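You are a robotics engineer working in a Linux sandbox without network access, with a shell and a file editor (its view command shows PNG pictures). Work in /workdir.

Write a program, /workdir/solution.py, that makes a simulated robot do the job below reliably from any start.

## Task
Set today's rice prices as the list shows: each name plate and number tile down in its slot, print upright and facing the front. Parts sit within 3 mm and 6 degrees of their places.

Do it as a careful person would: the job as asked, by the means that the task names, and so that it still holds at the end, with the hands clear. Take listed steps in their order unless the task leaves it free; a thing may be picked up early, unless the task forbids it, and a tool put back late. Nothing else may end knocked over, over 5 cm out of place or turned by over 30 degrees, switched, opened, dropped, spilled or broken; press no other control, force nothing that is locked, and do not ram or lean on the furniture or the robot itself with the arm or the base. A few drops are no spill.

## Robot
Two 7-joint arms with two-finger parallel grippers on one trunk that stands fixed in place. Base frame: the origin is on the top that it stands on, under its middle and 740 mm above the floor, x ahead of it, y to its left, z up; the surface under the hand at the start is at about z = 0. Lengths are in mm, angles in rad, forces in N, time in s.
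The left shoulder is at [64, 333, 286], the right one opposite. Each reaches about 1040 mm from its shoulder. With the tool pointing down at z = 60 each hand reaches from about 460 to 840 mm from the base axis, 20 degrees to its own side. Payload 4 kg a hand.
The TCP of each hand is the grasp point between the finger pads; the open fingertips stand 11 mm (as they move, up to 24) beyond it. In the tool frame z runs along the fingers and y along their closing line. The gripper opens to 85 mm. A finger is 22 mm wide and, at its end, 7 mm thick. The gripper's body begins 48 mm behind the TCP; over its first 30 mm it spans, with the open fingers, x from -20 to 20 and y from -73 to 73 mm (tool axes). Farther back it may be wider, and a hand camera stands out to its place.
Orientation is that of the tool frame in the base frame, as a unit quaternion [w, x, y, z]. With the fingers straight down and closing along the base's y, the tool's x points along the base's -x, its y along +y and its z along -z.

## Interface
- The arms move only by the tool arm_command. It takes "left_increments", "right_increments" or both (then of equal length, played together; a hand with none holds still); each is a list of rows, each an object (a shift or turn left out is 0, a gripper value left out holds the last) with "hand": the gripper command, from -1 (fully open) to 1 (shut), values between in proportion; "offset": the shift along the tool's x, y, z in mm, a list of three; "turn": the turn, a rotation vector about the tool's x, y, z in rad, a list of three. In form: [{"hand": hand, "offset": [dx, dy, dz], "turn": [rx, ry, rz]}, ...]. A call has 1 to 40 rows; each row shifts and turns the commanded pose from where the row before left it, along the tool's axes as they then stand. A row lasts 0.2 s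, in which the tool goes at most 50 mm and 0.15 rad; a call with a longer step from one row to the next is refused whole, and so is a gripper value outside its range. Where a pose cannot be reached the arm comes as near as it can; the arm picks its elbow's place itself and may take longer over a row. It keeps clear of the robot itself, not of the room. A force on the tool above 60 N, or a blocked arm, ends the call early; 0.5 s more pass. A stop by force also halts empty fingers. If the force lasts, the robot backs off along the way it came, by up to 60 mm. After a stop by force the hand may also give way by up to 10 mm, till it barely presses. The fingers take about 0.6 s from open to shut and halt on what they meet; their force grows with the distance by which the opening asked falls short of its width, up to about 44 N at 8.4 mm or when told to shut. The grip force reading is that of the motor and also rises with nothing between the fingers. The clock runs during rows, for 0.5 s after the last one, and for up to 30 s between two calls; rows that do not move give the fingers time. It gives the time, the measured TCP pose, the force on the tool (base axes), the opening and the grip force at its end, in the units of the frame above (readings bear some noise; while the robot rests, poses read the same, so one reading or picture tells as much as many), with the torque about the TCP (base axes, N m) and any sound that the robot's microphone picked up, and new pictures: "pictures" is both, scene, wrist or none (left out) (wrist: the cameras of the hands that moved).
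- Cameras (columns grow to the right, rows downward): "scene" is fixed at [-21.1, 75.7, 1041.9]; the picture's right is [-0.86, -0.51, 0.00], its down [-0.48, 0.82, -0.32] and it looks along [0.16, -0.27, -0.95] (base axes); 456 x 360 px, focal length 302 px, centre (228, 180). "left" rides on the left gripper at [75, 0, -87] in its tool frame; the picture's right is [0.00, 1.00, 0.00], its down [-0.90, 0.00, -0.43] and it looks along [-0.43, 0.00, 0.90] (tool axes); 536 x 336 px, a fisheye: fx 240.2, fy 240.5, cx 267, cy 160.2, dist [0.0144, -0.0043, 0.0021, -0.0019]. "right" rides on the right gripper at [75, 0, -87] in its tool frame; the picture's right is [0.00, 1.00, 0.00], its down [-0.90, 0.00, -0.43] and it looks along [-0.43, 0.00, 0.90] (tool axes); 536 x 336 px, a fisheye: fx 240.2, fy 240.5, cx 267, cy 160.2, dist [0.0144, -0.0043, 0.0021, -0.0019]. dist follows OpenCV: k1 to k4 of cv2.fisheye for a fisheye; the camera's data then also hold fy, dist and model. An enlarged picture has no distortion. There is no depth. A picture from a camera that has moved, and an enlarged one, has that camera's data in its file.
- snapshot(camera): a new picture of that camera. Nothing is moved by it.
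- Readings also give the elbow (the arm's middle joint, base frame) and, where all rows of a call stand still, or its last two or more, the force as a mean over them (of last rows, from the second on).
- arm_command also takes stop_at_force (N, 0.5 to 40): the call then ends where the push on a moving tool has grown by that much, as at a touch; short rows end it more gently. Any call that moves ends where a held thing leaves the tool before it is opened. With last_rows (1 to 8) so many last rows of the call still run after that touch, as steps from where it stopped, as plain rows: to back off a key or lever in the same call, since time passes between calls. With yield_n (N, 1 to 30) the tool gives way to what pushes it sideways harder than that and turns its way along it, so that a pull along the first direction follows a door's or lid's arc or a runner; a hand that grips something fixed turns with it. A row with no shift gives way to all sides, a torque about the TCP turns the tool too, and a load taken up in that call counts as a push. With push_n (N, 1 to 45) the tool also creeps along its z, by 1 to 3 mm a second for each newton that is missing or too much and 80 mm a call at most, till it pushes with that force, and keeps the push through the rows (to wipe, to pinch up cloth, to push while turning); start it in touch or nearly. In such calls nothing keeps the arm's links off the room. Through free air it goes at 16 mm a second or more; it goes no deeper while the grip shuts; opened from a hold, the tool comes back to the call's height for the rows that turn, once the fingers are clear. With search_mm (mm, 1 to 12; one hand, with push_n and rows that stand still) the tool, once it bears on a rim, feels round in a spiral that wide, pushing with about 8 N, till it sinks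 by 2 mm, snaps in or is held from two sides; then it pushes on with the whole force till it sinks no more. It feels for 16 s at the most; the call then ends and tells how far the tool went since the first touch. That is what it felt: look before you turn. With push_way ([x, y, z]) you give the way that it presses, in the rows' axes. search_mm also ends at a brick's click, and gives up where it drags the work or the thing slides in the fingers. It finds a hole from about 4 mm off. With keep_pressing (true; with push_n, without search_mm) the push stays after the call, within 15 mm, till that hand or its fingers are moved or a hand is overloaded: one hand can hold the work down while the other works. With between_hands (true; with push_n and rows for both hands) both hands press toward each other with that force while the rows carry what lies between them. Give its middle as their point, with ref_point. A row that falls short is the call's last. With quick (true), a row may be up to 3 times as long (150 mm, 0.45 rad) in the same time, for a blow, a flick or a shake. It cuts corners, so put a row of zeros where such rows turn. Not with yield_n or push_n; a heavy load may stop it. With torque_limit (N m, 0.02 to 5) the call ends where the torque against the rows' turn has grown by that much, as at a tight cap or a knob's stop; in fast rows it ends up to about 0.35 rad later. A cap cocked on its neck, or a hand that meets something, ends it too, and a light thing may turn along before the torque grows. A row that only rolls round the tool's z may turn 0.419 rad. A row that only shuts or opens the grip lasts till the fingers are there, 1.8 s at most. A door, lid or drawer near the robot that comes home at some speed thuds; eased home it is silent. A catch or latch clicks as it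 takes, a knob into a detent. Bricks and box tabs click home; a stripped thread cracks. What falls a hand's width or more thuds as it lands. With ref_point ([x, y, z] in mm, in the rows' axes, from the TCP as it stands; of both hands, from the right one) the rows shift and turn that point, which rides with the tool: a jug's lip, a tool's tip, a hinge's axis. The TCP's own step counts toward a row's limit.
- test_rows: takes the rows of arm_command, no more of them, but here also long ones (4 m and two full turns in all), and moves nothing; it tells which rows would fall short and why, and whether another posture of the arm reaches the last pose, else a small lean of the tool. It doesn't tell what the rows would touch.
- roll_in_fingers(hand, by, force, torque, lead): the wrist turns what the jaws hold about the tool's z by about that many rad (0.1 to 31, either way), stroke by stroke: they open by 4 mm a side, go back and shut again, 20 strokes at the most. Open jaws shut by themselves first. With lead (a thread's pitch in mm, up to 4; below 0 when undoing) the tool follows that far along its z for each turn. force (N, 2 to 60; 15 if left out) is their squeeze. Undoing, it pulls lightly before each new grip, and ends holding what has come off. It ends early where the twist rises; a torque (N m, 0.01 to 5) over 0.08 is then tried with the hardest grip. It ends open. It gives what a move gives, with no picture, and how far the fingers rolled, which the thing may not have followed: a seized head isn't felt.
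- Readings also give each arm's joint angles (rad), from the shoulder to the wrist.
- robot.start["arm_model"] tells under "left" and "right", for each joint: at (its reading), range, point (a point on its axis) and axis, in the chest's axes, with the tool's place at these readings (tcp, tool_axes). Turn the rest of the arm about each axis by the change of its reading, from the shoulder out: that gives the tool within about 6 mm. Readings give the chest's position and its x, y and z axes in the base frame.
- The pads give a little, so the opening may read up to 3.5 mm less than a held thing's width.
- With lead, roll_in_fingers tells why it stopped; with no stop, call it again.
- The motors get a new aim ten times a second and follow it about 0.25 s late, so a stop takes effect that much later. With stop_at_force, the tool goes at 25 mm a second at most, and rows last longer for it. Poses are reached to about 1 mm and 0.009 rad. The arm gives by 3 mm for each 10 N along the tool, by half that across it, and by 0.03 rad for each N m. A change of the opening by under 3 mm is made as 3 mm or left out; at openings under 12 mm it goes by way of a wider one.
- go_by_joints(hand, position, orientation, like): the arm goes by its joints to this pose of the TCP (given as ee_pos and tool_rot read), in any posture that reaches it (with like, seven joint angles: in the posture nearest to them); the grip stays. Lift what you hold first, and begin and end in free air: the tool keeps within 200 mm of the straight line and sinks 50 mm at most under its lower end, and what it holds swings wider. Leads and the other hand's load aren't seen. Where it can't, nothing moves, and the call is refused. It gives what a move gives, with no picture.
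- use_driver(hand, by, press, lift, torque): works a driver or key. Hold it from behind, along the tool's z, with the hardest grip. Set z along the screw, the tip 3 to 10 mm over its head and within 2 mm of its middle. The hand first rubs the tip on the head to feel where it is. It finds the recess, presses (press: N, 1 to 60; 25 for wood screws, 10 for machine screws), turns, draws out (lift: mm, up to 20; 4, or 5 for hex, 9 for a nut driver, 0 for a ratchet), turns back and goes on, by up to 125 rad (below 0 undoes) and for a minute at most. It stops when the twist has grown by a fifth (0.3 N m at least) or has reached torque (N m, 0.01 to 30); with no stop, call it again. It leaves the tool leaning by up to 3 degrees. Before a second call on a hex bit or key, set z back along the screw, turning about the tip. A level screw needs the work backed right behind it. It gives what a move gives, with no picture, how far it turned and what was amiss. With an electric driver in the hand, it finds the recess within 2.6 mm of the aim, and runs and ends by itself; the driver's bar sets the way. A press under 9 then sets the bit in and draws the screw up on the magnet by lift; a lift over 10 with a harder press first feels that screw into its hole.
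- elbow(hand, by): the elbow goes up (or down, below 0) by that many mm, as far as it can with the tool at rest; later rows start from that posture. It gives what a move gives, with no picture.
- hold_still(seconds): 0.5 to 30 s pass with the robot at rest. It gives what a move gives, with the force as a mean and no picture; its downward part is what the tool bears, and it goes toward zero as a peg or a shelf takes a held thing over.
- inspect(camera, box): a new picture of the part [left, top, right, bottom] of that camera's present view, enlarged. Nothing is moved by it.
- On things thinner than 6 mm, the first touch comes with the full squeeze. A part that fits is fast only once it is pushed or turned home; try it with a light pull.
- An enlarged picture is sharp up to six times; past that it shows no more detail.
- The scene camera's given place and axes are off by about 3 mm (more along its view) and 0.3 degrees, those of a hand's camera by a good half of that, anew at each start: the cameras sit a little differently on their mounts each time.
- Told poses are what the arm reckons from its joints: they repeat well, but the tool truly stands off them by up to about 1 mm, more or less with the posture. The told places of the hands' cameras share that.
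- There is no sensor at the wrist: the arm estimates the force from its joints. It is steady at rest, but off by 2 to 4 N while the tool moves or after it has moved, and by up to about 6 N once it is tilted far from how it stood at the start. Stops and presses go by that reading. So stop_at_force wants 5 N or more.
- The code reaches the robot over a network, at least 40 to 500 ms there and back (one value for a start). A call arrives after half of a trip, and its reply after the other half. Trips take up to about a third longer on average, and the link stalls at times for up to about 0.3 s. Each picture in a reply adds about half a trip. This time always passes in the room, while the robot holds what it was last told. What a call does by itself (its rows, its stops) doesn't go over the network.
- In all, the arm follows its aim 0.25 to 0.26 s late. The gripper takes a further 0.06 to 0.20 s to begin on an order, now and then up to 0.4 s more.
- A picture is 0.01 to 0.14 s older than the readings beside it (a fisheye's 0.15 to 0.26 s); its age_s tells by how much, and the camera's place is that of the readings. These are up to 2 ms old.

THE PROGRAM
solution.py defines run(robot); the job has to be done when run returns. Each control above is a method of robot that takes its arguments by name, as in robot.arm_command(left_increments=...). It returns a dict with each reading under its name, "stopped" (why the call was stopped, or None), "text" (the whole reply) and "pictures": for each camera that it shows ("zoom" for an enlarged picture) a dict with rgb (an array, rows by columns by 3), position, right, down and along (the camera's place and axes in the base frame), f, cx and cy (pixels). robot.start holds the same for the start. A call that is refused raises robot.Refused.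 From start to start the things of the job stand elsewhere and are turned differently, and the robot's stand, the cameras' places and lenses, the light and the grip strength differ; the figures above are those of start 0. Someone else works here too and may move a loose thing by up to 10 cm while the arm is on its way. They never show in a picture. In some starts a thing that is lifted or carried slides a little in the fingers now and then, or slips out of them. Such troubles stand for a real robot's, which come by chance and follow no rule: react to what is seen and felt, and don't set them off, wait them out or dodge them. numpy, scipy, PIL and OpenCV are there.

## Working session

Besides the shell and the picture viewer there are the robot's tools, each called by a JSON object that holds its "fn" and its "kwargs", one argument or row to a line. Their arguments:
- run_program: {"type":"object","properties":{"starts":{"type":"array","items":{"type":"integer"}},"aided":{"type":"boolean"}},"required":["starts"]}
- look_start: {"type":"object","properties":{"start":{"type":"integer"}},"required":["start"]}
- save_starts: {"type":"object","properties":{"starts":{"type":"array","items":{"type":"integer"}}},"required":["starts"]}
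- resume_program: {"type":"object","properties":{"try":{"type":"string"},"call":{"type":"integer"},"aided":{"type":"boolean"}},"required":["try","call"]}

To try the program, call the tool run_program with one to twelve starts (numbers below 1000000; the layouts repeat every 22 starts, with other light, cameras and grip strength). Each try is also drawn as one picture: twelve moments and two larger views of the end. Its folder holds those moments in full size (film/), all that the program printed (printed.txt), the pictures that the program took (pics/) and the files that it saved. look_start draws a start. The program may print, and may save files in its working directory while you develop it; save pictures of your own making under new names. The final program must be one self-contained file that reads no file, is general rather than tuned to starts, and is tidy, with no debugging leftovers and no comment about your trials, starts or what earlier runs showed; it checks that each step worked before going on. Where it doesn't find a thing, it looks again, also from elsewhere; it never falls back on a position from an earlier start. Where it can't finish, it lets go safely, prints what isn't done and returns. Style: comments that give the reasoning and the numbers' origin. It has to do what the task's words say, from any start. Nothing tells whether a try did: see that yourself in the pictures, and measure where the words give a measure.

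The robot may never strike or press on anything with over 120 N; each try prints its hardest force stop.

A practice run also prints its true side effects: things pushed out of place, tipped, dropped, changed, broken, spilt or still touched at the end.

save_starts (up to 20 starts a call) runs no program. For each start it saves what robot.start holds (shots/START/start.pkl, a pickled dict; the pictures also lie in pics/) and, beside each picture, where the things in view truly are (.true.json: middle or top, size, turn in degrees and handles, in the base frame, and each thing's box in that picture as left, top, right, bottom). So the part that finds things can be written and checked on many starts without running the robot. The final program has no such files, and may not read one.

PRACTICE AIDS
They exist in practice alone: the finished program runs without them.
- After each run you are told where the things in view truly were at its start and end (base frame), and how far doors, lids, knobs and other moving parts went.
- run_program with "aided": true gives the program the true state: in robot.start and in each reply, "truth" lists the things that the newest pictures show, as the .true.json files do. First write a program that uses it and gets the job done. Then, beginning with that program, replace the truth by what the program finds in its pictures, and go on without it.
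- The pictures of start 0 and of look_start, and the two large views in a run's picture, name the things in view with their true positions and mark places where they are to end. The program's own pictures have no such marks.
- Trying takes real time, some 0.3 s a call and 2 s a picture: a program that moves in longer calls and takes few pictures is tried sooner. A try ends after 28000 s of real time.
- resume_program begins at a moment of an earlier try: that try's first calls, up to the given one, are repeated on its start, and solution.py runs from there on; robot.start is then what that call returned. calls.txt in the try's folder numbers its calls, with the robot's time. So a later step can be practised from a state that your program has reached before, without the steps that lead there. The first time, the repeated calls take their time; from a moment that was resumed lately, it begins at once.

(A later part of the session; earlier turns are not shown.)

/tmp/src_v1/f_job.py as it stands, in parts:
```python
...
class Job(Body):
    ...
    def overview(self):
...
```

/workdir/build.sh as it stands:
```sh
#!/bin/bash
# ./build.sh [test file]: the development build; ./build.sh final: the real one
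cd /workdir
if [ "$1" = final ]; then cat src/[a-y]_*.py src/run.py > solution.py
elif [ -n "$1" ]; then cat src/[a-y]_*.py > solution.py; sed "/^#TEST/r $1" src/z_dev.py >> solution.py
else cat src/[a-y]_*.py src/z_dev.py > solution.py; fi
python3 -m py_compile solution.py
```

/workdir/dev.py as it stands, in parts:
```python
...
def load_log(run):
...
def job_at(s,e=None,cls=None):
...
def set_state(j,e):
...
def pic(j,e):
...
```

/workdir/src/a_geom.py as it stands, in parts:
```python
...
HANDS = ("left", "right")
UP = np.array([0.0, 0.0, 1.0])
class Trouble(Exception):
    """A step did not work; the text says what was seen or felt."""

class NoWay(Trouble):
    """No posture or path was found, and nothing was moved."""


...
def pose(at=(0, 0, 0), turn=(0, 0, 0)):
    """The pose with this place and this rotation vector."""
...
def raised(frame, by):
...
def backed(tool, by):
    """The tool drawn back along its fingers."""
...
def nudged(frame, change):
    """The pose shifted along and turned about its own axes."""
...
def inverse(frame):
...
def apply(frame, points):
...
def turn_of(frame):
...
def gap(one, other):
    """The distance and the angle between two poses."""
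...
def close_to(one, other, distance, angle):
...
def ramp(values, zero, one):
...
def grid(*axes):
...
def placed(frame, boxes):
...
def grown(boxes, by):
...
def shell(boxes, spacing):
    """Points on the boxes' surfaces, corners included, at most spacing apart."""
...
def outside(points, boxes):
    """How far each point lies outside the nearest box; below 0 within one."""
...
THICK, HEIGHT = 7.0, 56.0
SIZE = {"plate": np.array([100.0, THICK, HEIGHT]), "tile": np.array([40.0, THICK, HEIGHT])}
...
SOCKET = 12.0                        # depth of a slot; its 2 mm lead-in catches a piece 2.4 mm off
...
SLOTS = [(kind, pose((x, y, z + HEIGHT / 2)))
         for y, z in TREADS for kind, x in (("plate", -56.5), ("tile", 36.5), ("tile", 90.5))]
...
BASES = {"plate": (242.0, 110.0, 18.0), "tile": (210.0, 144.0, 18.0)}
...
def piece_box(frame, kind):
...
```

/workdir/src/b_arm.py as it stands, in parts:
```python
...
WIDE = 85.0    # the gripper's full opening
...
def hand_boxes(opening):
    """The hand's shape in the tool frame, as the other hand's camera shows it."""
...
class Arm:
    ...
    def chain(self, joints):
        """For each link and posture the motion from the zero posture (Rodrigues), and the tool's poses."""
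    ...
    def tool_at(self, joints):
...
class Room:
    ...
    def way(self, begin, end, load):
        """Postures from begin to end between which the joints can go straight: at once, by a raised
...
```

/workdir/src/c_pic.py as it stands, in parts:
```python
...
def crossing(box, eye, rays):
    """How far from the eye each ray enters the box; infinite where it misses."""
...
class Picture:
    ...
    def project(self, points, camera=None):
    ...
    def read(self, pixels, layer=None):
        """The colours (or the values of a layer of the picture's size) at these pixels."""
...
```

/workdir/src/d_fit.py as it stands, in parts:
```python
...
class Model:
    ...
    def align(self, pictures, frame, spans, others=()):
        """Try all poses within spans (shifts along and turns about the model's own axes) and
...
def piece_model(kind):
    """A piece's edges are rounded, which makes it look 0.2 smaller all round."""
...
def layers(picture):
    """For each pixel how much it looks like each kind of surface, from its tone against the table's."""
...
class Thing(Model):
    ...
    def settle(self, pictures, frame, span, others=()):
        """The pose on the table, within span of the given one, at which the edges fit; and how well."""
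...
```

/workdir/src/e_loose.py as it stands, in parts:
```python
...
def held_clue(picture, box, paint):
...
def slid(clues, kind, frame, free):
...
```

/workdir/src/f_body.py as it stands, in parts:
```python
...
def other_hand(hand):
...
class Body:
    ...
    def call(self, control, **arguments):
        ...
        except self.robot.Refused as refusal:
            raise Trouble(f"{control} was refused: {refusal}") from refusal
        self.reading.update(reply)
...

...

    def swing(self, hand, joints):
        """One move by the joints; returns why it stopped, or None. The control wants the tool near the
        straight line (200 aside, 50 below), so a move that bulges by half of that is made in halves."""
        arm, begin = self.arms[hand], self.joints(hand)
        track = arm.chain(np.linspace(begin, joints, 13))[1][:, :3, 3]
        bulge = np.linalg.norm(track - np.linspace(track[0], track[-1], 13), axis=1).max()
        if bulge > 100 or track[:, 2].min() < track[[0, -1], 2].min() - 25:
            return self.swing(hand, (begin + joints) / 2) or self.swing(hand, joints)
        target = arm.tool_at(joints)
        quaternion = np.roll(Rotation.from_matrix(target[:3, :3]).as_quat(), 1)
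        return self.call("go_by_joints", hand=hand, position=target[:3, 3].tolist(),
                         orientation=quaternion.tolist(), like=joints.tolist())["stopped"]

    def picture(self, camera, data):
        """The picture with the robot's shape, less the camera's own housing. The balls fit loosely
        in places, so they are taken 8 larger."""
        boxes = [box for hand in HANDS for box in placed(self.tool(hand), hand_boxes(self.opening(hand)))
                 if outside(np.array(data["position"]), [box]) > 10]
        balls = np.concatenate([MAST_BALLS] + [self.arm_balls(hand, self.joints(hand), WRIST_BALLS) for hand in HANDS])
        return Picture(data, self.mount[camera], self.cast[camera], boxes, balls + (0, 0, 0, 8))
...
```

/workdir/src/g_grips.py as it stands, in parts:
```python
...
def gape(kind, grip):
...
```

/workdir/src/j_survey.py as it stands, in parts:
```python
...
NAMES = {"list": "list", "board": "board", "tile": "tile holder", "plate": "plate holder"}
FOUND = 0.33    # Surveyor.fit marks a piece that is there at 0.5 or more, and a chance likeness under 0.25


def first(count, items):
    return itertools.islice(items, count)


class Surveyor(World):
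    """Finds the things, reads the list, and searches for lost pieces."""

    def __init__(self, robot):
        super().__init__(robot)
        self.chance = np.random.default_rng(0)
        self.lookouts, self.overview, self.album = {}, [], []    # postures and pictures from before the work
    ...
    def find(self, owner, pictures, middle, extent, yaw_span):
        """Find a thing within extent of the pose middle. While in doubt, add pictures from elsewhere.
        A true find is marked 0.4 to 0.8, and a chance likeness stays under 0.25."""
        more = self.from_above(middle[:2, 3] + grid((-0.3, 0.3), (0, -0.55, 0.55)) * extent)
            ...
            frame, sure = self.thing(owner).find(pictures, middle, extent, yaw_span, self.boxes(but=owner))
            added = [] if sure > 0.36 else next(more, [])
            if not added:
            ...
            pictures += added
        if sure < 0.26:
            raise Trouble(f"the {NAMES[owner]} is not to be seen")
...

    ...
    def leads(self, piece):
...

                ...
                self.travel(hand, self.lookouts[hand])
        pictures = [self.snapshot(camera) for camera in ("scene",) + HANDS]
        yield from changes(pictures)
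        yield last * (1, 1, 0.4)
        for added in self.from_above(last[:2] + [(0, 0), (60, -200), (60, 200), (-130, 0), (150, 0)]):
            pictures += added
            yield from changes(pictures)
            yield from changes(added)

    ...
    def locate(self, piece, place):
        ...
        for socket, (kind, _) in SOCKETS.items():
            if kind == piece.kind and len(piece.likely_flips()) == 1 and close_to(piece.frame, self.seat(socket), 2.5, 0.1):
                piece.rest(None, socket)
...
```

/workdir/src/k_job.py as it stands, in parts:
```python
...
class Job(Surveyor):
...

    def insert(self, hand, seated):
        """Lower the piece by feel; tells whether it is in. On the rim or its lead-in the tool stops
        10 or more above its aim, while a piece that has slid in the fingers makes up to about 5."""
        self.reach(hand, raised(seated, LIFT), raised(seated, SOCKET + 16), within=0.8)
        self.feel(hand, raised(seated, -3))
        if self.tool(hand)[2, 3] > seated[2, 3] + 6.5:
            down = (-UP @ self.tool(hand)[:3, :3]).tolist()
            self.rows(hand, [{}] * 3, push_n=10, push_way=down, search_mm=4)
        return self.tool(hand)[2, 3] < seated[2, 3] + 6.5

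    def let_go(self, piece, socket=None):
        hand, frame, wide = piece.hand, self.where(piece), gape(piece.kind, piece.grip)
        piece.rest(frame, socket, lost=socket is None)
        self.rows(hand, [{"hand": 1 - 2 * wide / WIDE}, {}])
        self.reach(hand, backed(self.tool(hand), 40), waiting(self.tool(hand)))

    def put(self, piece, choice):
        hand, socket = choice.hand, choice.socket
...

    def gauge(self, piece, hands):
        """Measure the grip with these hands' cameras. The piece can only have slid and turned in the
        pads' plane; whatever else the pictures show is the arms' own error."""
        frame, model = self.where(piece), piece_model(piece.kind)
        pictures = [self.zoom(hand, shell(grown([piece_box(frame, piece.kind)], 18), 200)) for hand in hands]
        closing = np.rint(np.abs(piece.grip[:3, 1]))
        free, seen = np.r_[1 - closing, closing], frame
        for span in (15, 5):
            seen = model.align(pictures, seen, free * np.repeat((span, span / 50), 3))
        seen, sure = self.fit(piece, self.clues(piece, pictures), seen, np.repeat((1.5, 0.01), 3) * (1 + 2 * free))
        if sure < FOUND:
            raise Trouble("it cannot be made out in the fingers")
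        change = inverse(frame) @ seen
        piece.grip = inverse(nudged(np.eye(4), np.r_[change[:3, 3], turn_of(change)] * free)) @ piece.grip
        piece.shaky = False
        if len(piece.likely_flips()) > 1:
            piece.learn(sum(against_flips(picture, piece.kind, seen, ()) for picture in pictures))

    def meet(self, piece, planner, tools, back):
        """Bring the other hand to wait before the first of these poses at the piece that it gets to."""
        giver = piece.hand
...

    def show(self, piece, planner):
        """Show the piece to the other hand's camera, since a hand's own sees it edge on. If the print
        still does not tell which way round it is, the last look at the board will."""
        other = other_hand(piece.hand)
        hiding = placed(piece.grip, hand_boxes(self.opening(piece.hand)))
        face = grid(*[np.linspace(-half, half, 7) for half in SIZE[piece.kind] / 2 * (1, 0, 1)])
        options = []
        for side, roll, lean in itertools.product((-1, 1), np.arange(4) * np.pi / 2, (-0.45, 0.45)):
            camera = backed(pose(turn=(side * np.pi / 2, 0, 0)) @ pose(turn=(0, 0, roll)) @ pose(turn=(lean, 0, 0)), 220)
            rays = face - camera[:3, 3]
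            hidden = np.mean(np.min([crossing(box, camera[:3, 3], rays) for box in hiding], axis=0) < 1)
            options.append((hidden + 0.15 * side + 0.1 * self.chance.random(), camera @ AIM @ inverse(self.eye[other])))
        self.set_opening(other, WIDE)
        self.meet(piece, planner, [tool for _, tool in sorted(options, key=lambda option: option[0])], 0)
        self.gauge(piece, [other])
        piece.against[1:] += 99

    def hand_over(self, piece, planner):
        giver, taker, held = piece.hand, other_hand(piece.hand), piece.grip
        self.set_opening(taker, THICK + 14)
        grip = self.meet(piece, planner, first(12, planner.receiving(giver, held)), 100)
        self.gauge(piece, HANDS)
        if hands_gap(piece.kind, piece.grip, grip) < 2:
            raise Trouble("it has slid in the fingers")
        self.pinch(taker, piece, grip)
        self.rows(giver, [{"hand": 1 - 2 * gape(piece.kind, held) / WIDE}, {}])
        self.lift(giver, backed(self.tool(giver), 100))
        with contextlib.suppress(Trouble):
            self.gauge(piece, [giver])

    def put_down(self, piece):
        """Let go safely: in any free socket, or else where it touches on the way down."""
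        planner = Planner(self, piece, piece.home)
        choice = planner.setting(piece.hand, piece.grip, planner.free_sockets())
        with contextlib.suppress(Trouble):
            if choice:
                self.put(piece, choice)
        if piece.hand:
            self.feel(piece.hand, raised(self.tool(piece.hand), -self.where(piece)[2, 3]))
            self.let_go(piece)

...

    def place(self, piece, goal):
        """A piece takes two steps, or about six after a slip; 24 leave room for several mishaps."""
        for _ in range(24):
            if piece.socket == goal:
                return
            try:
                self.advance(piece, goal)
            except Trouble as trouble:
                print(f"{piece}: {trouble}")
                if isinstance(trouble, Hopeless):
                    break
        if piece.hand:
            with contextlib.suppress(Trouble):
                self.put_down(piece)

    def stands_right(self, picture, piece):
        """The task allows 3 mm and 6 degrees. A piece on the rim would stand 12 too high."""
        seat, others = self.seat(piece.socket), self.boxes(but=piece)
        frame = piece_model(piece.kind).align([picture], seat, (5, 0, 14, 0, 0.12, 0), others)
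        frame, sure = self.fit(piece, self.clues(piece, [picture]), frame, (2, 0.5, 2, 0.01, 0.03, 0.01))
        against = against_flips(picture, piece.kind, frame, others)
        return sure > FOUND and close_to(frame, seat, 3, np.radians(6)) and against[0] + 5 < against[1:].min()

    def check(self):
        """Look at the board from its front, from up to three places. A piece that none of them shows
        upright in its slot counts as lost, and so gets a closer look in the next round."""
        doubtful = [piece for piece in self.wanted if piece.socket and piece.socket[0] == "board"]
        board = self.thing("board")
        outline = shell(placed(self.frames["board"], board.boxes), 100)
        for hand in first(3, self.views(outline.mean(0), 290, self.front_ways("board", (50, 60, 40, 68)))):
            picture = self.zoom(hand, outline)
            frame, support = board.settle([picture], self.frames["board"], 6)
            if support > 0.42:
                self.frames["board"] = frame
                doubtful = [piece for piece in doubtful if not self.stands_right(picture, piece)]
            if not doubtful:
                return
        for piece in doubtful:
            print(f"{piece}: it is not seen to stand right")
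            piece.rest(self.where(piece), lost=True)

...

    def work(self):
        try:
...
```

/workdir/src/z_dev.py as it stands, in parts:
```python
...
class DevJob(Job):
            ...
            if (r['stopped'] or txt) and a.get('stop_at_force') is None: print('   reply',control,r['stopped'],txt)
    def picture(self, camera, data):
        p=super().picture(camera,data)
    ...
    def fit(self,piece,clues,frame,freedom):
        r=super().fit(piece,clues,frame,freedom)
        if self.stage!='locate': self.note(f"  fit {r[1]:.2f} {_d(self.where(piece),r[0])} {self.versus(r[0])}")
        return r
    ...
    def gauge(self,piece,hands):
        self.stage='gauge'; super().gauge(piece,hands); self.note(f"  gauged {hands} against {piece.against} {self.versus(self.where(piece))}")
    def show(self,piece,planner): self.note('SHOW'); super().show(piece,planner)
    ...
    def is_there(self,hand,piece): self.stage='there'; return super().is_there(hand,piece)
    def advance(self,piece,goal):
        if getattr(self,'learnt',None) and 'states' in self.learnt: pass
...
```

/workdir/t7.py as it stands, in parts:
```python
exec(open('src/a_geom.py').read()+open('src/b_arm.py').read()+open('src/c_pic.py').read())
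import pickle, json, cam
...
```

```bash
cd /workdir && python3 - <<'EOF'
def edit(p,old,new):
    s=open(p).read(); assert s.count(old)==1,(p,old[:60],s.count(old)); open(p,'w').write(s.replace(old,new))
def between(p,a,b,new):
    s=open(p).read(); i=s.index(a); k=s.index(b,i) if b else len(s); open(p,'w').write(s[:i]+new+s[k:])

edit('src/a_geom.py','''class NoWay(Trouble):
    """No posture or path was found, and nothing was moved."""
''','''class NoWay(Trouble):
    """No posture or path was found, or the robot refused it."""
''')
edit('src/f_body.py','raise Trouble(f"{control} was refused: {refusal}") from refusal','raise NoWay(str(refusal)) from refusal')
between('src/f_body.py','    def swing(self, hand, joints):','    def picture(self, camera, data):','''    def swing(self, hand, joints):
        """One move by the joints; returns why it stopped, or None. The control wants the tool near the
        straight line (200 aside, 50 below), so a move that bulges by half of that is made in halves.
        So is one that it refuses, down to steps of 0.1 rad."""
        arm, begin = self.arms[hand], self.joints(hand)
        track = arm.chain(np.linspace(begin, joints, 13))[1][:, :3, 3]
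        bulge = np.linalg.norm(track - np.linspace(track[0], track[-1], 13), axis=1).max()
        if bulge < 100 and track[:, 2].min() > track[[0, -1], 2].min() - 25:
            target = arm.tool_at(joints)
            quaternion = np.roll(Rotation.from_matrix(target[:3, :3]).as_quat(), 1)
            try:
                return self.call("go_by_joints", hand=hand, position=target[:3, 3].tolist(),
                                 orientation=quaternion.tolist(), like=joints.tolist())["stopped"]
            except NoWay as refusal:
                if np.abs(joints - begin).max() < 0.1:
                    return f"refused: {refusal}"
        return self.swing(hand, (begin + joints) / 2) or self.swing(hand, joints)

''')

edit('src/j_survey.py','''        pictures = [self.snapshot(camera) for camera in ("scene",) + HANDS]
        yield from changes(pictures)
''','''        pictures = [self.snapshot(camera) for camera in ("scene",) + HANDS]
        for kind in BASES:    # it may also have gone with its holder; from this far, 8 mm is still in doubt
            frame, sure = self.thing(kind).find(pictures, self.frames[kind], (130, 130), 45, self.boxes(but=kind))
            if sure > PLAIN and not close_to(frame, self.frames[kind], 8, 0.06):
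                self.frames[kind] = frame
        yield from changes(pictures)
''')
edit('src/j_survey.py','''FOUND = 0.33    # Surveyor.fit marks a piece that is there at 0.5 or more, and a chance likeness under 0.25
''','''# A chance likeness is marked under 0.25; a thing that is there 0.4 to 0.8, and a piece 0.5 or more in good light.
FAINT, FOUND, PLAIN = 0.26, 0.33, 0.36
''')
edit('src/j_survey.py','''While in doubt, add pictures from elsewhere.
        A true find is marked 0.4 to 0.8, and a chance likeness stays under 0.25."""''','''While in doubt, add pictures from elsewhere."""''')
edit('src/j_survey.py','added = [] if sure > 0.36 else','added = [] if sure > PLAIN else')
edit('src/j_survey.py','if sure < 0.26:','if sure < FAINT:')
edit('src/j_survey.py','''            if kind == piece.kind and len(piece.likely_flips()) == 1 and close_to(piece.frame, self.seat(socket), 2.5, 0.1):''',
'''            if kind == piece.kind and len(piece.likely_flips()) == 1 and is_seated(piece.frame, self.seat(socket)):''')
edit('src/j_survey.py','''def first(count, items):
    return itertools.islice(items, count)
''','''def first(count, items):
    return itertools.islice(items, count)


def is_seated(frame, seat):
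    """A socket has 1 mm of play, and a piece in it settles by its own weight. So a piece is either well
    within the task's 3 mm and 6 degrees or caught on the rim, at least 6 too high and 0.12 rad aslant.
    The limits lie in between, beyond what pictures err by (2.5 mm, 0.04 rad)."""
    return close_to(frame, seat, 4.5, 0.085)
''')

between('src/k_job.py','    def insert(self, hand, seated):','    def let_go(','''    def insert(self, hand, seated):
        """Lower the piece by feel; tells whether it is in. On the rim or its lead-in the tool stops
        10 or more above its aim, while a piece that has slid in the fingers makes up to about 5.
        A mere brush with the lead-in stops it too, so it feels twice before it searches."""
        def is_in():
            return self.tool(hand)[2, 3] < seated[2, 3] + 6.5

        self.reach(hand, raised(seated, LIFT), raised(seated, SOCKET + 16), within=0.8)
        for _ in range(2):
            self.feel(hand, raised(seated, -3))
            if is_in():
                return True
        down = (-UP @ self.tool(hand)[:3, :3]).tolist()
        self.rows(hand, [{}] * 3, push_n=10, push_way=down, search_mm=4)
        return is_in()

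''')
between('src/k_job.py','    def gauge(self, piece, hands):','    def meet(','''    def gauge(self, piece, hands):
        """Measure the grip with these hands' cameras; tells whether the piece was made out. It can only
        have slid and turned in the pads' plane; whatever else the pictures show is the arms' own error."""
        frame = self.where(piece)
        box = piece_box(frame, piece.kind)
        pictures = [self.zoom(hand, shell(grown([box], 18), 200)) for hand in hands]
        clues = [held_clue(picture, box, piece.density) for picture in pictures]
        closing = np.rint(np.abs(piece.grip[:3, 1]))
        free = np.r_[1 - closing, closing]
        seen, sure = max((self.fit(piece, clues, guess, np.repeat((1.5, 0.01), 3) * (1 + 2 * free))
                          for guess in slid(clues, piece.kind, frame, free)), key=lambda result: result[1])
        if sure < FAINT:
            return False
        change = inverse(frame) @ seen
        piece.grip = inverse(nudged(np.eye(4), np.r_[change[:3, 3], turn_of(change)] * free)) @ piece.grip
        if len(piece.likely_flips()) > 1:
            piece.learn(sum(against_flips(picture, piece.kind, seen, ()) for picture in pictures))
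        return True

''')
between('src/k_job.py','    def show(self, piece, planner):','    def advance(','''    def show(self, piece, planner):
        """Show the piece to the other hand's camera, since a hand's own sees it edge on. Chance has a
        say in the view, so that a second one differs from the first."""
        other = other_hand(piece.hand)
        hiding = placed(piece.grip, hand_boxes(self.opening(piece.hand)))
        face = grid(*[np.linspace(-half, half, 7) for half in SIZE[piece.kind] / 2 * (1, 0, 1)])
        options = []
        for side, roll, lean in itertools.product((-1, 1), np.arange(4) * np.pi / 2, (-0.45, 0.45)):
            camera = backed(pose(turn=(side * np.pi / 2, 0, 0)) @ pose(turn=(0, 0, roll)) @ pose(turn=(lean, 0, 0)), 220)
            rays = face - camera[:3, 3]
            hidden = np.mean(np.min([crossing(box, camera[:3, 3], rays) for box in hiding], axis=0) < 1)
            options.append((hidden + 0.1 * side + 0.3 * self.chance.random(), camera @ AIM @ inverse(self.eye[other])))
        self.set_opening(other, WIDE)
        piece.shaky = False    # if the look fails, the next touch has to tell
        self.meet(piece, planner, [tool for _, tool in sorted(options, key=lambda option: option[0])], 0)
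        if not self.gauge(piece, [other]):
            raise Trouble("it cannot be made out in the fingers")
        if len(piece.likely_flips()) > 1:    # take the likeliest way round; the last look at the board will tell
            piece.against[1:] += 6

    def hand_over(self, piece, planner):
        giver, taker, held = piece.hand, other_hand(piece.hand), piece.grip
        self.set_opening(taker, THICK + 14)
        grip = self.meet(piece, planner, first(12, planner.receiving(giver, held)), 100)
        self.gauge(piece, HANDS)
        if hands_gap(piece.kind, piece.grip, grip) < 2:
            raise Trouble("it has slid in the fingers")
        self.pinch(taker, piece, grip)
        try:
            self.rows(giver, [{"hand": 1 - 2 * gape(piece.kind, held) / WIDE}, {}])
        finally:
            self.lift(giver, backed(self.tool(giver), 100))
        self.gauge(piece, [giver])

    def lay_down(self, piece):
        """Lower the piece onto the table, far from all known things and where the overview shows bare wood."""
        hand, scene = piece.hand, self.overview[0]
        spots = grid(np.arange(200, 440, 30), np.arange(*self.bounds()[:, 1], 30), [0])
        around = spots[:, None] + grid((-60, 0, 60), (-60, 0, 60), [0])
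        costs = 10 * scene.read(scene.project(around), layers(scene)["foreign"]).mean(1)
        costs += 10 * ramp(outside(spots, self.boxes(but=piece)), 120, 0) + np.abs(spots[:, 1] - self.where(piece)[1, 3]) / 200
        choices = [(cost, pose(spot + 220 * UP, (0, 0, roll)) @ pose(turn=(0, np.pi, 0)))
                   for cost, spot in zip(costs, spots) for roll in np.arange(4) * np.pi / 2]
        joints = self.best_posture(hand, choices, self.planning_room(hand))[1]
        if joints is None:
            raise NoWay("there is no room to lay it down")
        self.go(hand, joints)
        self.feel(hand, raised(self.tool(hand), -220))
        self.let_go(piece)

    def put_down(self, piece):
        """Let go safely: in any free socket, or else on the table."""
        with contextlib.suppress(Trouble):
            planner = Planner(self, piece, piece.home)
            choice = planner.setting(piece.hand, piece.grip, planner.free_sockets())
            if choice and len(piece.likely_flips()) == 1:
                self.put(piece, choice)
        for _ in range(3):
            with contextlib.suppress(Trouble):
                if piece.hand:
                    self.lay_down(piece)

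''')
between('src/k_job.py','    def place(self, piece, goal):','    def work(self):','''    def place(self, piece, goal):
        """A piece takes two steps, or about six after a slip; 30 leave room for several mishaps. After
        the same trouble for the third time the piece has to wait for the next round."""
        troubles = []
        for _ in range(30):
            if piece.socket == goal:
                return
            try:
                self.advance(piece, goal)
            except Trouble as trouble:
                print(f"{piece}: {trouble}")
                troubles.append(str(trouble)[:30])
                if isinstance(trouble, Hopeless) or troubles.count(troubles[-1]) == 3:
                    break
        if piece.hand:
            self.put_down(piece)

    def stands_right(self, picture, piece):
        """Whether the picture shows the piece in its slot, and its print no other way than it should be.
        What was known of the print before counts for 12 rows at most, half of a clear view's."""
        seat, others = self.seat(piece.socket), self.boxes(but=piece)
        frame = piece_model(piece.kind).align([picture], seat, (5, 0, 14, 0, 0.12, 0), others)
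        frame, sure = self.fit(piece, self.clues(piece, [picture]), frame, (2, 0.5, 2, 0.01, 0.03, 0.01))
        against = against_flips(picture, piece.kind, frame, others) + np.minimum(piece.against - piece.against[0], 12)
        return sure > FOUND and is_seated(frame, seat) and against[0] + 8 < against[1:].min()

    def check(self):
        """Look at the board from its front, from up to four places. A piece that none of them shows
        upright in its slot counts as lost, and so gets a closer look in the next round."""
        doubtful = [piece for piece in self.wanted if piece.socket and piece.socket[0] == "board"]
        board = self.thing("board")
        outline = shell(placed(self.frames["board"], board.boxes), 100)
        for hand in HANDS:
            self.set_opening(hand, WIDE)
        for hand in first(4, self.views(outline.mean(0), 290, self.front_ways("board", (50, 60, 40, 68)))):
            picture = self.zoom(hand, outline)
            frame, support = board.settle([picture], self.frames["board"], 6)
            if support > 0.42:
                self.frames["board"] = frame
                doubtful = [piece for piece in doubtful if not self.stands_right(picture, piece)]
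            if not doubtful:
                return
        for piece in doubtful:
            print(f"{piece}: it is not seen to stand right")
            piece.rest(self.where(piece), lost=True)

    def undone(self):
        """The slots that do not have their pieces yet. Stray pieces come first, as they may be in the way.
        Then, from the low step up, no set piece is taller than the next, so the hand has most room."""
        steps = [(piece, ("board", slot)) for slot, piece in enumerate(self.wanted) if piece.socket != ("board", slot)]
        return sorted(steps, key=lambda step: step[0].socket is not None)

''')
edit('src/z_dev.py','''        self.stage='gauge'; super().gauge(piece,hands); self.note(f"  gauged {hands} against {piece.against} {self.versus(self.where(piece))}")''',
'''        self.stage='gauge'; g=piece.grip; ok=super().gauge(piece,hands); self.note(f"  gauged {ok} {hands} {_d(inverse(g),inverse(piece.grip))} against {piece.against} {self.versus(self.where(piece))}"); return ok''')
edit('src/z_dev.py',"if self.stage!='locate': self.note","if self.stage not in('locate','gauge'): self.note")
EOF
./build.sh && cat > t35.py <<'EOF'
from dev import *
for run,s in [(a,int(a.split('start')[1])) for a in sys.argv[1:]]:
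    L=load_log(run); j=job_at(s)
    lr=pickle.load(open(f'runs/{run}/learnt.pkl','rb')); j.usual=lr['usual']; j.wanted=[j.pieces[i] for i in lr['wanted']]
    for p,d in zip(j.pieces,lr['density']): p.density=d
    for i,e in enumerate(L):
        if e['stage']!='check': continue
        P=pic(j,e); F,sup=j.thing('board').settle([P],j.frames['board'],6); j.frames['board']=F
        print(run,i,e['camera'],f'support {sup:.2f}')
        for piece in j.wanted:
            if not(piece.socket and piece.socket[0]=='board'): continue
            seat, others = j.seat(piece.socket), j.boxes(but=piece)
            frame = piece_model(piece.kind).align([P], seat, (5, 0, 14, 0, 0.12, 0), others)
            frame, sure = j.fit(piece, j.clues(piece, [P]), frame, (2, 0.5, 2, 0.01, 0.03, 0.01))
            d,a=gap(frame,seat)
            print('  ',piece.socket[1],f'{sure:.2f} d {d:.1f} a {a:.3f}',against_flips(P,piece.kind,frame,others),piece.against,j.stands_right(P,piece))
EOF
OMP_NUM_THREADS=1 python3 t35.py 012_start1 012_start2
```

```text
012_start1 48 right support 0.66
   0 0.92 d 0.4 a 0.016 [0. 0. 0. 0.] [ 0. 99. 99. 99.] True
   1 0.81 d 3.8 a 0.068 [0. 0. 0. 0.] [ 0. 99. 99. 99.] True
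   2 0.75 d 2.2 a 0.009 [0. 0. 0. 0.] [ 0. 99. 99. 99.] True
   3 0.70 d 1.0 a 0.019 [ 0. 18. 11. 18.] [ 0. 99. 99. 99.] True
   4 0.39 d 0.4 a 0.024 [ 0. 18. 10. 18.] [ 0. 99. 99. 99.] True
   5 0.64 d 0.6 a 0.006 [ 0. 18. 11. 18.] [ 0. 99. 99. 99.] True
   6 0.62 d 0.8 a 0.015 [ 0. 18. 11. 18.] [ 0. 99. 99. 99.] True
   7 0.68 d 1.0 a 0.006 [ 0. 18. 11. 18.] [ 0. 99. 99. 99.] True
   8 0.55 d 0.6 a 0.008 [ 0. 18. 11. 18.] [ 0. 99. 99. 99.] True
   9 0.71 d 0.3 a 0.010 [0. 0. 3. 0.] [ 0. 99. 99. 99.] True
   10 0.75 d 0.5 a 0.007 [0. 0. 4. 0.] [ 0. 99. 99. 99.] True
   11 0.57 d 0.7 a 0.009 [ 0. 18. 11. 18.] [ 0. 99. 99. 99.] True
012_start1 49 right support 0.49
   0 0.93 d 1.5 a 0.008 [ 0. 18. 12. 18.] [ 0. 99. 99. 99.] True
   1 0.75 d 0.5 a 0.012 [ 0. 18. 11. 18.] [ 0. 99. 99. 99.] True
   2 0.81 d 1.6 a 0.005 [ 0. 18. 12. 18.] [ 0. 99. 99. 99.] True
   3 0.57 d 1.0 a 0.006 [ 0. 18. 11. 18.] [ 0. 99. 99. 99.] True
   4 0.38 d 0.5 a 0.004 [ 0. 18. 10. 18.] [ 0. 99. 99. 99.] True
   5 0.57 d 0.6 a 0.010 [ 0. 18. 11. 18.] [ 0. 99. 99. 99.] True
   6 0.55 d 0.8 a 0.006 [0. 0. 4. 0.] [ 0. 99. 99. 99.] True
   7 0.66 d 0.8 a 0.007 [ 0. 18. 11. 18.] [ 0. 99. 99. 99.] True
   8 0.61 d 0.2 a 0.008 [ 0. 18. 11. 18.] [ 0. 99. 99. 99.] True
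   9 0.74 d 0.5 a 0.011 [0. 0. 0. 0.] [ 0. 99. 99. 99.] True
   10 0.43 d 0.7 a 0.007 [ 0. 18. 10. 18.] [ 0. 99. 99. 99.] True
   11 0.67 d 0.3 a 0.010 [ 0. 18. 11. 18.] [ 0. 99. 99. 99.] True
012_start1 50 right support 0.48
   0 0.91 d 1.5 a 0.006 [ 0. 18. 12. 18.] [ 0. 99. 99. 99.] True
   1 0.76 d 1.6 a 0.007 [ 0. 18. 10. 18.] [ 0. 99. 99. 99.] True
   2 0.77 d 1.7 a 0.002 [0. 0. 0. 0.] [ 0. 99. 99. 99.] True
   3 0.48 d 0.9 a 0.012 [ 0. 18. 11. 18.] [ 0. 99. 99. 99.] True
   4 0.58 d 0.5 a 0.020 [ 0. 18. 10. 18.] [ 0. 99. 99. 99.] True
   5 0.70 d 0.3 a 0.012 [ 0. 18. 11. 18.] [ 0. 99. 99. 99.] True
   6 0.53 d 0.9 a 0.013 [ 0. 18. 11. 18.] [ 0. 99. 99. 99.] True
   7 0.67 d 1.0 a 0.011 [ 0. 18. 11. 18.] [ 0. 99. 99. 99.] True
   8 0.69 d 0.3 a 0.011 [ 0. 18. 11. 18.] [ 0. 99. 99. 99.] True
   9 0.70 d 0.3 a 0.010 [0. 0. 3. 0.] [ 0. 99. 99. 99.] True
   10 0.52 d 8.3 a 0.012 [5. 5. 2. 5.] [ 0. 99. 99. 99.] False
   11 0.72 d 0.4 a 0.013 [ 0. 18. 11. 18.] [ 0. 99. 99. 99.] True
012_start1 57 left support 0.62
   0 0.88 d 1.4 a 0.006 [ 0. 18. 12. 18.] [ 0. 99. 99. 99.] True
   1 0.80 d 0.7 a 0.007 [ 0. 18. 10. 18.] [ 0. 99. 99. 99.] True
   2 0.82 d 2.3 a 0.003 [ 0. 18. 13. 18.] [ 0. 99. 99. 99.] True
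   3 0.60 d 1.2 a 0.022 [ 1. 19. 10. 19.] [ 0. 99. 99. 99.] True
   4 0.39 d 1.5 a 0.006 [ 0. 18. 12. 18.] [ 0. 99. 99. 99.] True
   5 0.64 d 0.5 a 0.009 [ 0. 18. 11. 18.] [ 0. 99. 99. 99.] True
   6 0.65 d 1.1 a 0.017 [ 2. 20.  9. 20.] [ 0. 99. 99. 99.] True
   7 0.71 d 1.0 a 0.008 [ 0. 18. 11. 18.] [ 0. 99. 99. 99.] True
   8 0.64 d 0.8 a 0.013 [ 0. 18. 11. 18.] [ 0. 99. 99. 99.] True
   9 0.75 d 0.8 a 0.021 [ 0. 18. 11. 18.] [ 0. 36. 11. 33.] True
   10 0.76 d 1.0 a 0.012 [ 0. 18. 11. 18.] [ 0. 99. 99. 99.] True
   11 0.58 d 0.6 a 0.011 [ 0. 18. 11. 18.] [ 0. 99. 99. 99.] True
012_start2 65 left support 0.49
   0 0.67 d 1.8 a 0.002 [ 0. 18. 12. 18.] [ 0. 99. 99. 99.] True
   1 0.70 d 1.6 a 0.017 [ 0. 18. 12. 18.] [ 0. 99. 99. 99.] True
   2 0.86 d 2.1 a 0.007 [ 0. 18. 12. 18.] [ 0. 99. 99. 99.] True
   3 0.42 d 0.9 a 0.004 [ 0. 18. 11. 18.] [ 0. 99. 99. 99.] True
   4 0.39 d 0.6 a 0.012 [ 0. 18. 10. 18.] [ 0. 99. 99. 99.] True
   6 0.52 d 0.6 a 0.011 [ 0. 18. 10. 18.] [ 0. 54. 24. 52.] True
   7 0.67 d 0.6 a 0.007 [ 0. 18. 11. 18.] [ 0. 99. 99. 99.] True
   8 0.46 d 0.4 a 0.039 [0. 2. 3. 2.] [ 0. 99. 99. 99.] True
   9 0.44 d 0.8 a 0.003 [ 0. 18. 10. 18.] [ 0. 99. 99. 99.] True
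   10 0.38 d 9.8 a 0.014 [0. 0. 0. 0.] [ 0. 99. 99. 99.] False
   11 0.30 d 2.5 a 0.006 [ 0. 16.  7. 16.] [ 0. 99. 99. 99.] False
012_start2 66 left support 0.72
   0 0.87 d 2.3 a 0.018 [0. 0. 0. 0.] [ 0. 99. 99. 99.] True
   1 0.79 d 2.1 a 0.107 [0. 0. 0. 0.] [ 0. 99. 99. 99.] False
   2 0.80 d 1.8 a 0.025 [0. 0. 0. 0.] [ 0. 99. 99. 99.] True
   3 0.67 d 0.9 a 0.017 [ 0. 18. 11. 18.] [ 0. 99. 99. 99.] True
   4 0.37 d 1.0 a 0.024 [ 0. 18. 11. 18.] [ 0. 99. 99. 99.] True
   6 0.59 d 0.9 a 0.019 [ 0. 18. 11. 18.] [ 0. 54. 24. 52.] True
   7 0.67 d 1.7 a 0.014 [ 0. 18. 12. 18.] [ 0. 99. 99. 99.] True
   8 0.64 d 1.3 a 0.008 [ 0. 18. 11. 18.] [ 0. 99. 99. 99.] True
   9 0.66 d 0.3 a 0.007 [0. 0. 0. 0.] [ 0. 99. 99. 99.] True
   10 0.65 d 0.6 a 0.013 [0. 0. 3. 0.] [ 0. 99. 99. 99.] True
   11 0.68 d 0.8 a 0.013 [ 0. 18. 11. 18.] [ 0. 99. 99. 99.] True
012_start2 67 left support 0.49
   0 0.82 d 3.2 a 0.005 [0. 0. 0. 0.] [ 0. 99. 99. 99.] True
   1 0.75 d 1.2 a 0.012 [ 0. 18. 12. 18.] [ 0. 99. 99. 99.] True
   2 0.70 d 1.6 a 0.020 [ 0. 18. 12. 18.] [ 0. 99. 99. 99.] True
   3 0.48 d 1.3 a 0.002 [ 0. 18. 11. 18.] [ 0. 99. 99. 99.] True
   4 0.41 d 1.1 a 0.005 [ 0. 18. 11. 18.] [ 0. 99. 99. 99.] True
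   6 0.72 d 0.6 a 0.009 [ 0. 18. 10. 18.] [ 0. 54. 24. 52.] True
   7 0.62 d 0.3 a 0.007 [ 0. 18. 11. 18.] [ 0. 99. 99. 99.] True
   8 0.43 d 0.5 a 0.013 [ 0. 13.  7. 13.] [ 0. 99. 99. 99.] True
   9 0.49 d 0.7 a 0.009 [ 0. 18. 10. 18.] [ 0. 99. 99. 99.] True
   10 0.29 d 0.9 a 0.013 [ 0. 18.  7. 18.] [ 0. 99. 99. 99.] False
   11 0.66 d 0.9 a 0.013 [0. 0. 0. 0.] [ 0. 99. 99. 99.] True
012_start2 109 left support 0.62
   0 0.68 d 2.4 a 0.006 [0. 0. 0. 0.] [ 0. 99. 99. 99.] True
   1 0.79 d 2.2 a 0.008 [0. 0. 0. 0.] [ 0. 99. 99. 99.] True
   2 0.89 d 2.2 a 0.011 [0. 0. 0. 0.] [ 0. 99. 99. 99.] True
   3 0.55 d 1.6 a 0.001 [ 0. 18. 12. 18.] [ 0. 99. 99. 99.] True
   4 0.46 d 0.5 a 0.040 [ 0. 18. 10. 18.] [ 0. 99. 99. 99.] True
   6 0.56 d 0.6 a 0.008 [ 0. 18. 11. 18.] [ 0. 54. 24. 52.] True
   7 0.70 d 0.7 a 0.004 [ 0. 18. 11. 18.] [ 0. 99. 99. 99.] True
   8 0.50 d 1.1 a 0.009 [0. 3. 4. 3.] [ 0. 99. 99. 99.] True
   9 0.54 d 0.3 a 0.004 [ 0. 18. 10. 18.] [ 0. 99. 99. 99.] True
   11 0.21 d 7.4 a 0.038 [13.  5.  6.  5.] [ 0. 99. 99. 99.] False
012_start2 110 left support 0.50
   0 0.80 d 3.1 a 0.003 [0. 0. 0. 0.] [ 0. 99. 99. 99.] True
   1 0.73 d 0.6 a 0.015 [ 0. 18. 11. 18.] [ 0. 99. 99. 99.] True
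   2 0.73 d 1.6 a 0.020 [ 0. 18. 12. 18.] [ 0. 99. 99. 99.] True
   3 0.48 d 1.2 a 0.003 [ 0. 18. 11. 18.] [ 0. 99. 99. 99.] True
   4 0.41 d 1.1 a 0.004 [ 0. 18. 11. 18.] [ 0. 99. 99. 99.] True
   6 0.70 d 0.5 a 0.007 [ 0. 18. 10. 18.] [ 0. 54. 24. 52.] True
   7 0.61 d 0.3 a 0.008 [ 0. 18. 11. 18.] [ 0. 99. 99. 99.] True
   8 0.46 d 0.4 a 0.007 [ 0. 14.  7. 14.] [ 0. 99. 99. 99.] True
   9 0.49 d 0.3 a 0.007 [ 0. 18. 10. 18.] [ 0. 99. 99. 99.] True
   11 0.33 d 12.6 a 0.105 [0. 0. 0. 0.] [ 0. 99. 99. 99.] False
012_start2 111 left support 0.59
   0 0.92 d 1.7 a 0.005 [0. 0. 0. 0.] [ 0. 99. 99. 99.] True
   1 0.76 d 0.9 a 0.015 [0. 0. 0. 0.] [ 0. 99. 99. 99.] True
   2 0.87 d 0.8 a 0.022 [0. 0. 0. 0.] [ 0. 99. 99. 99.] True
   3 0.59 d 1.0 a 0.013 [ 0. 18. 11. 18.] [ 0. 99. 99. 99.] True
   4 0.39 d 2.8 a 0.013 [ 0. 18. 13. 18.] [ 0. 99. 99. 99.] True
   6 0.63 d 1.1 a 0.019 [ 0. 18. 11. 18.] [ 0. 54. 24. 52.] True
   7 0.70 d 1.4 a 0.016 [ 0. 18. 11. 18.] [ 0. 99. 99. 99.] True
   8 0.65 d 1.2 a 0.011 [ 0. 18. 11. 18.] [ 0. 99. 99. 99.] True
   9 0.48 d 0.7 a 0.012 [0. 0. 0. 0.] [ 0. 99. 99. 99.] True
   11 0.31 d 9.5 a 0.174 [13.  4.  8.  4.] [ 0. 99. 99. 99.] False
012_start2 176 left support 0.60
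   0 0.70 d 2.5 a 0.006 [0. 0. 0. 0.] [ 0. 43. 10. 32.] True
   1 0.77 d 1.5 a 0.011 [0. 0. 0. 0.] [ 0. 99. 99. 99.] True
   2 0.78 d 2.9 a 0.010 [0. 0. 0. 0.] [ 0. 99. 99. 99.] True
   3 0.21 d 15.4 a 0.147 [0. 7. 7. 7.] [ 0. 99. 99. 99.] False
   4 0.35 d 1.6 a 0.007 [ 0. 18. 12. 18.] [ 0. 99. 99. 99.] True
   6 0.63 d 0.8 a 0.005 [ 3. 21.  7. 21.] [ 0. 54. 24. 52.] True
   7 0.44 d 5.0 a 0.036 [ 0. 18.  7. 18.] [ 0. 99. 99. 99.] False
   8 0.50 d 4.7 a 0.038 [ 0. 18. 14. 18.] [ 0. 99. 99. 99.] False
   9 0.60 d 0.4 a 0.006 [0. 0. 3. 0.] [ 0. 99. 99. 99.] True
   11 0.53 d 0.6 a 0.009 [ 0. 18. 11. 18.] [ 0. 49.  7. 35.] True
012_start2 177 left support 0.70
   0 0.86 d 0.8 a 0.008 [0. 0. 0. 0.] [ 0. 43. 10. 32.] True
   1 0.74 d 2.0 a 0.104 [0. 0. 0. 0.] [ 0. 99. 99. 99.] False
   2 0.82 d 1.2 a 0.022 [0. 0. 0. 0.] [ 0. 99. 99. 99.] True
   3 0.62 d 0.8 a 0.009 [ 0. 18. 11. 18.] [ 0. 99. 99. 99.] True
   4 0.34 d 0.9 a 0.032 [ 0. 18. 11. 18.] [ 0. 99. 99. 99.] True
   6 0.56 d 0.3 a 0.021 [ 0. 18. 10. 18.] [ 0. 54. 24. 52.] True
   7 0.46 d 6.1 a 0.016 [ 0. 18.  7. 18.] [ 0. 99. 99. 99.] False
   8 0.57 d 5.4 a 0.037 [ 1. 19. 13. 19.] [ 0. 99. 99. 99.] False
   9 0.66 d 0.8 a 0.003 [0. 0. 0. 0.] [ 0. 99. 99. 99.] True
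   11 0.68 d 0.6 a 0.011 [ 0. 18. 11. 18.] [ 0. 49.  7. 35.] True
012_start2 178 left support 0.61
   0 0.91 d 1.5 a 0.004 [0. 0. 0. 0.] [ 0. 43. 10. 32.] True
   1 0.74 d 0.9 a 0.013 [0. 0. 0. 0.] [ 0. 99. 99. 99.] True
   2 0.86 d 0.8 a 0.023 [0. 0. 0. 0.] [ 0. 99. 99. 99.] True
   3 0.57 d 1.0 a 0.010 [ 0. 18. 11. 18.] [ 0. 99. 99. 99.] True
   4 0.40 d 2.8 a 0.031 [ 0. 18. 13. 18.] [ 0. 99. 99. 99.] True
   6 0.58 d 1.1 a 0.020 [ 0. 18. 10. 18.] [ 0. 54. 24. 52.] True
   7 0.59 d 5.3 a 0.019 [ 0. 18.  7. 18.] [ 0. 99. 99. 99.] False
   8 0.37 d 4.7 a 0.149 [ 1. 17.  8. 17.] [ 0. 99. 99. 99.] False
   9 0.48 d 0.8 a 0.012 [0. 0. 0. 0.] [ 0. 99. 99. 99.] True
   11 0.62 d 0.3 a 0.010 [ 0. 18. 11. 18.] [ 0. 49.  7. 35.] True
```

```bash
cd /workdir && cat > t36.py <<'EOF'
from dev import *
L=load_log('012_start2'); j=job_at(2)
for i in (111,140,141,163,170,176,177,178):
    e=L[i]; set_state(j,e); B=j.frames['board']; out=[]
    for t in e['truth']:
        if 'rice plate' in t['name'] or 'tile' in t['name']:
            c=apply(inverse(B),t['centre']); k=np.argmin([np.linalg.norm(c-s[:3,3]) for _,s in SLOTS])
            d=c-SLOTS[k][1][:3,3]
            if 1.8<np.linalg.norm(d)<40 or t['tilt']>1: out.append((k,t['name'],d.round(1),t['tilt']))
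    print(i,e['stage'],e['camera'],out)
show('012_start2',[176,177,178],cols=3,scale=0.95)
EOF
python3 t36.py; grep -v "^   reply" runs/012_start2/out.txt | grep "p16[0-9]\]\|p17[0-9]\]" | cut -c1-170 | grep -v refused | tail -42
```

```text
111 check left [(np.int64(11), 'number four tile', array([ 224.3,   84.6, -117.7]), 90), (np.int64(11), 'number eight tile', array([-4.3,  0.7, -0.7]), 73)]
140 measure left [(np.int64(7), 'number five tile', array([-1.2, -2. ,  0.1]), 5), (np.int64(8), 'number four tile', array([0.7, 1.9, 0.1]), 5), (np.int64(7), 'number four tile', array([18. , 16.1, 22.1]), 42), (np.int64(11), 'number eight tile', array([-4. ,  0.7, -0.9]), 73)]
141 measure left [(np.int64(7), 'number five tile', array([-1.2, -2. ,  0.1]), 5), (np.int64(8), 'number four tile', array([0.7, 1.9, 0.1]), 5), (np.int64(7), 'number four tile', array([18. , 16.1, 22.1]), 42), (np.int64(11), 'number eight tile', array([-4. ,  0.7, -0.9]), 73), (np.int64(10), 'number six tile', array([14.9, -1.1, 77.1]), 3)]
163 measure left [(np.int64(7), 'number five tile', array([-1.2, -2.5,  0.2]), 5), (np.int64(8), 'number four tile', array([0.7, 1.4, 0.2]), 5), (np.int64(8), 'number four tile', array([127.1,  32.9, -93.8]), 90), (np.int64(11), 'number eight tile', array([-4. , -0.8, -0.8]), 73)]
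170 locate right [(np.int64(7), 'number five tile', array([-1.2, -2.5,  0.2]), 5), (np.int64(8), 'number four tile', array([0.7, 1.4, 0.2]), 5), (np.int64(8), 'number four tile', array([127.1,  32.9, -93.8]), 90), (np.int64(11), 'number eight tile', array([-4. , -0.8, -0.8]), 73)]
176 check left [(np.int64(9), 'red rice plate', array([-1.4, -1.5,  0.2]), 0), (np.int64(7), 'number five tile', array([-1.8, -2.7,  0.2]), 5), (np.int64(8), 'number four tile', array([0.1, 1.3, 0.2]), 5), (np.int64(8), 'number four tile', array([126.4,  33.2, -93.8]), 90)]
177 check left [(np.int64(7), 'number five tile', array([-2. , -2. ,  0.3]), 5), (np.int64(8), 'number four tile', array([-0. ,  1.8,  0.3]), 5), (np.int64(8), 'number four tile', array([126.4,  33. , -93.7]), 90)]
178 check left [(np.int64(7), 'number five tile', array([-1.6, -2.3, -0. ]), 5), (np.int64(8), 'number four tile', array([ 0.3,  1.6, -0. ]), 5), (np.int64(8), 'number four tile', array([126.7,  33. , -94. ]), 90)]
[3028s c1246 p162]   gauged ['right'] against [   0. 1107. 1101. 1107.] | true number six tile [-0.3  0.1  0.5] tilt 51/51
[3028s c1246 p162] put ('tile', 2) left
[3049s c1254 p163] measure ('tile', 2) moved [ 0.5 -0.1  0.3] [ 0.   0.  -0.1] support 0.63
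[3053s c1256 p163]   feel short 3.0 [ 1.1  0.2 -2.8] [ 0.4 -0.1  0.1] f [-1.0, -0.5, 8.7] None
[3053s c1256 p163]   insert True at [-0.16 -0.32 -0.01]
[3057s c1259 p164]   top 0.01 | true number six tile [-0.  -0.2 -0.1] tilt 0/0
[3057s c1259 p164] SEARCH from [337.91 178.06 121.94]
[3096s c1279 p170]   best_pose near [335.91 169.06 130.  ] n 3: 0.69 at [337.68 181.75 122.04] up [-0.96  0.01  0.29] | true number eight tile [ 1.1 -0.3 -0. ] tilt 73/73
[3114s c1286 p172] LOCATED None against [ 0. 49.  7. 35.] | true number eight tile [-1.1  0.3 -0. ] tilt 73/73
[3114s c1286 p172] --- take tile from seat 5 left cost 4.9 grip at [10. -0. 18.] way [-0.64  0.   -0.77] closing [-0. -1.  0.]
[3142s c1293 p173]   fit 0.63 [0.2 0.6 1.1] [-0.1  1.   0.6] | true number eight tile [-1.3 -0.3 -1.2] tilt 73/72
[3149s c1297 p173]   feel short 0.6 [0.  0.1 0.5] [-0.1  0.1  0.3] f [-0.2, -0.4, 0.0] None
[3153s c1299 p173] put ('board', 11) left
[3160s c1303 p174] measure ('board', 11) moved [0.5 0.3 0. ] [ 0.   0.  -0.1] support 0.55
[3166s c1305 p174]   feel short 2.9 [-1.5  0.5 -2.4] [-0.2 -0.1 -0. ] f [0.4, 3.1, 1.6] stopped in row 8 (left hand): the force on the tool changed by as much as was aske
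[3166s c1305 p174]   insert True at [-0.56 -0.35 -0.2 ]
[3169s c1308 p175]   top 0.06 | true number eight tile [-0.7 -0.5  0.2] tilt 0/0
[3169s c1308 p175] check
[3175s c1311 p176]   fit 0.70 [ 2.1 -0.2  1.3] [-0.1 -0.3  0.1] | true sticky rice plate [-3.3  0.2 -1. ] tilt 0/0
[3175s c1311 p176]   fit 0.77 [ 0.2 -0.3  1.4] [-0.3  0.5  0.3] | true number seven tile [-1.8 -0.1 -1.1] tilt 0/1
[3175s c1311 p176]   fit 0.78 [ 0.  -0.7  2.8] [0.3 0.5 0.1] | true number two tile [-1.4  0.9 -2.5] tilt 0/1
[3175s c1311 p176]   fit 0.20 [  3.5   0.1 -15. ] [-0.2 -8.4  0.6] | true brown rice plate [-2.1  0.2 15.8] tilt 0/8
[3175s c1311 p176]   fit 0.35 [ 1.3 -0.3  0.9] [ 0.2 -0.2  0.3] | true number six tile [-1.7  0.3 -0.6] tilt 0/0
[3175s c1311 p176]   fit 0.62 [ 0.7 -0.2 -0.2] [0.2 0.1 0.1] | true white rice plate [-1.3 -0.2  0.5] tilt 0/0
[3175s c1311 p176]   fit 0.44 [-1.8 -0.4 -4.6] [ 0.6 -1.9  0.5] | true number five tile [-0.  -1.5  4.9] tilt 5/2
[3175s c1311 p176]   fit 0.50 [1.5 0.1 4.4] [-0.2  2.   0.9] | true number four tile [-1.3  1.8 -4.1] tilt 5/2
[3175s c1311 p176]   fit 0.60 [-0.  -0.1 -0.4] [ 0.2 -0.2 -0.1] | true red rice plate [-1.3 -0.2  0.7] tilt 0/0
[3175s c1311 p176]   fit 0.53 [ 0.5 -0.3  0.1] [0.2 0.4 0.1] | true number eight tile [-1.1  0.3  0.2] tilt 0/0
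[3184s c1314 p177]   fit 0.86 [ 0.3 -0.1  0.7] [-0.4  0.3  0.1] | true sticky rice plate [-0.9 -0.3 -0.8] tilt 0/0
[3184s c1314 p177]   fit 0.74 [2.  0.1 0.3] [-0.  -5.9 -0.7] | true number seven tile [-3.1 -0.9  0. ] tilt 0/6
[3184s c1314 p177]   fit 0.82 [-0.7 -0.3  0.9] [ 0.  -0.7 -1. ] | true number two tile [-0.2  0.2 -0.9] tilt 0/1
[3184s c1314 p177]   fit 0.62 [0.1 0.2 0.8] [-0.   0.5  0.1] | true brown rice plate [-0.6 -0.3 -0.8] tilt 0/0
[3184s c1314 p177]   fit 0.53 [ 0.2 -0.1  0.2] [0.5 1.  0.4] | true white rice plate [-0.4 -0.7 -0.3] tilt 0/1
[3184s c1314 p177]   fit 0.46 [-0.4 -0.4 -6.1] [ 0.3 -0.8 -0.4] | true number five tile [-1.  -1.8  6. ] tilt 5/1
[3184s c1314 p177]   fit 0.57 [-0.7  0.5  5.3] [-0.7 -2.  -0. ] | true number four tile [ 0.8  1.1 -5.4] tilt 5/2
[3184s c1314 p177]   fit 0.66 [-0.7  0.2 -0.4] [0.  0.  0.2] | true red rice plate [-0.3 -0.9  0.4] tilt 0/0
[3198s c1318 p178]   fit 0.91 [-0.5 -0.3  1.4] [-0.1  0.2 -0. ] | true sticky rice plate [ 0.1  0.3 -1.3] tilt 0/0
[3198s c1318 p178]   fit 0.74 [-0.7 -0.1  0.6] [-0.1 -0.6 -0.5] | true number seven tile [-0.1 -0.1 -0.6] tilt 0/1
[3198s c1318 p178]   fit 0.87 [ 0.5 -0.  -0.7] [ 0.  -0.9 -1. ] | true number two tile [-1.   0.5  0.8] tilt 0/1
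[3198s c1318 p178]   fit 0.58 [ 3.  -0.3 -4.3] [ 0.9  0.1 -0.6] | true number five tile [-4.4 -1.5  4.4] tilt 5/1
[3198s c1318 p178]   fit 0.38 [-1.8 -0.  -4.3] [-0.  -8.5  0.4] | true number four tile [2.9 2.2 4. ] tilt 5/9
[3198s c1318 p178]   fit 0.50 [-0.8 -0.1  0.1] [ 0.6 -0.2 -0.1] | true red rice plate [-0.2 -0.2 -0. ] tilt 0/1
```

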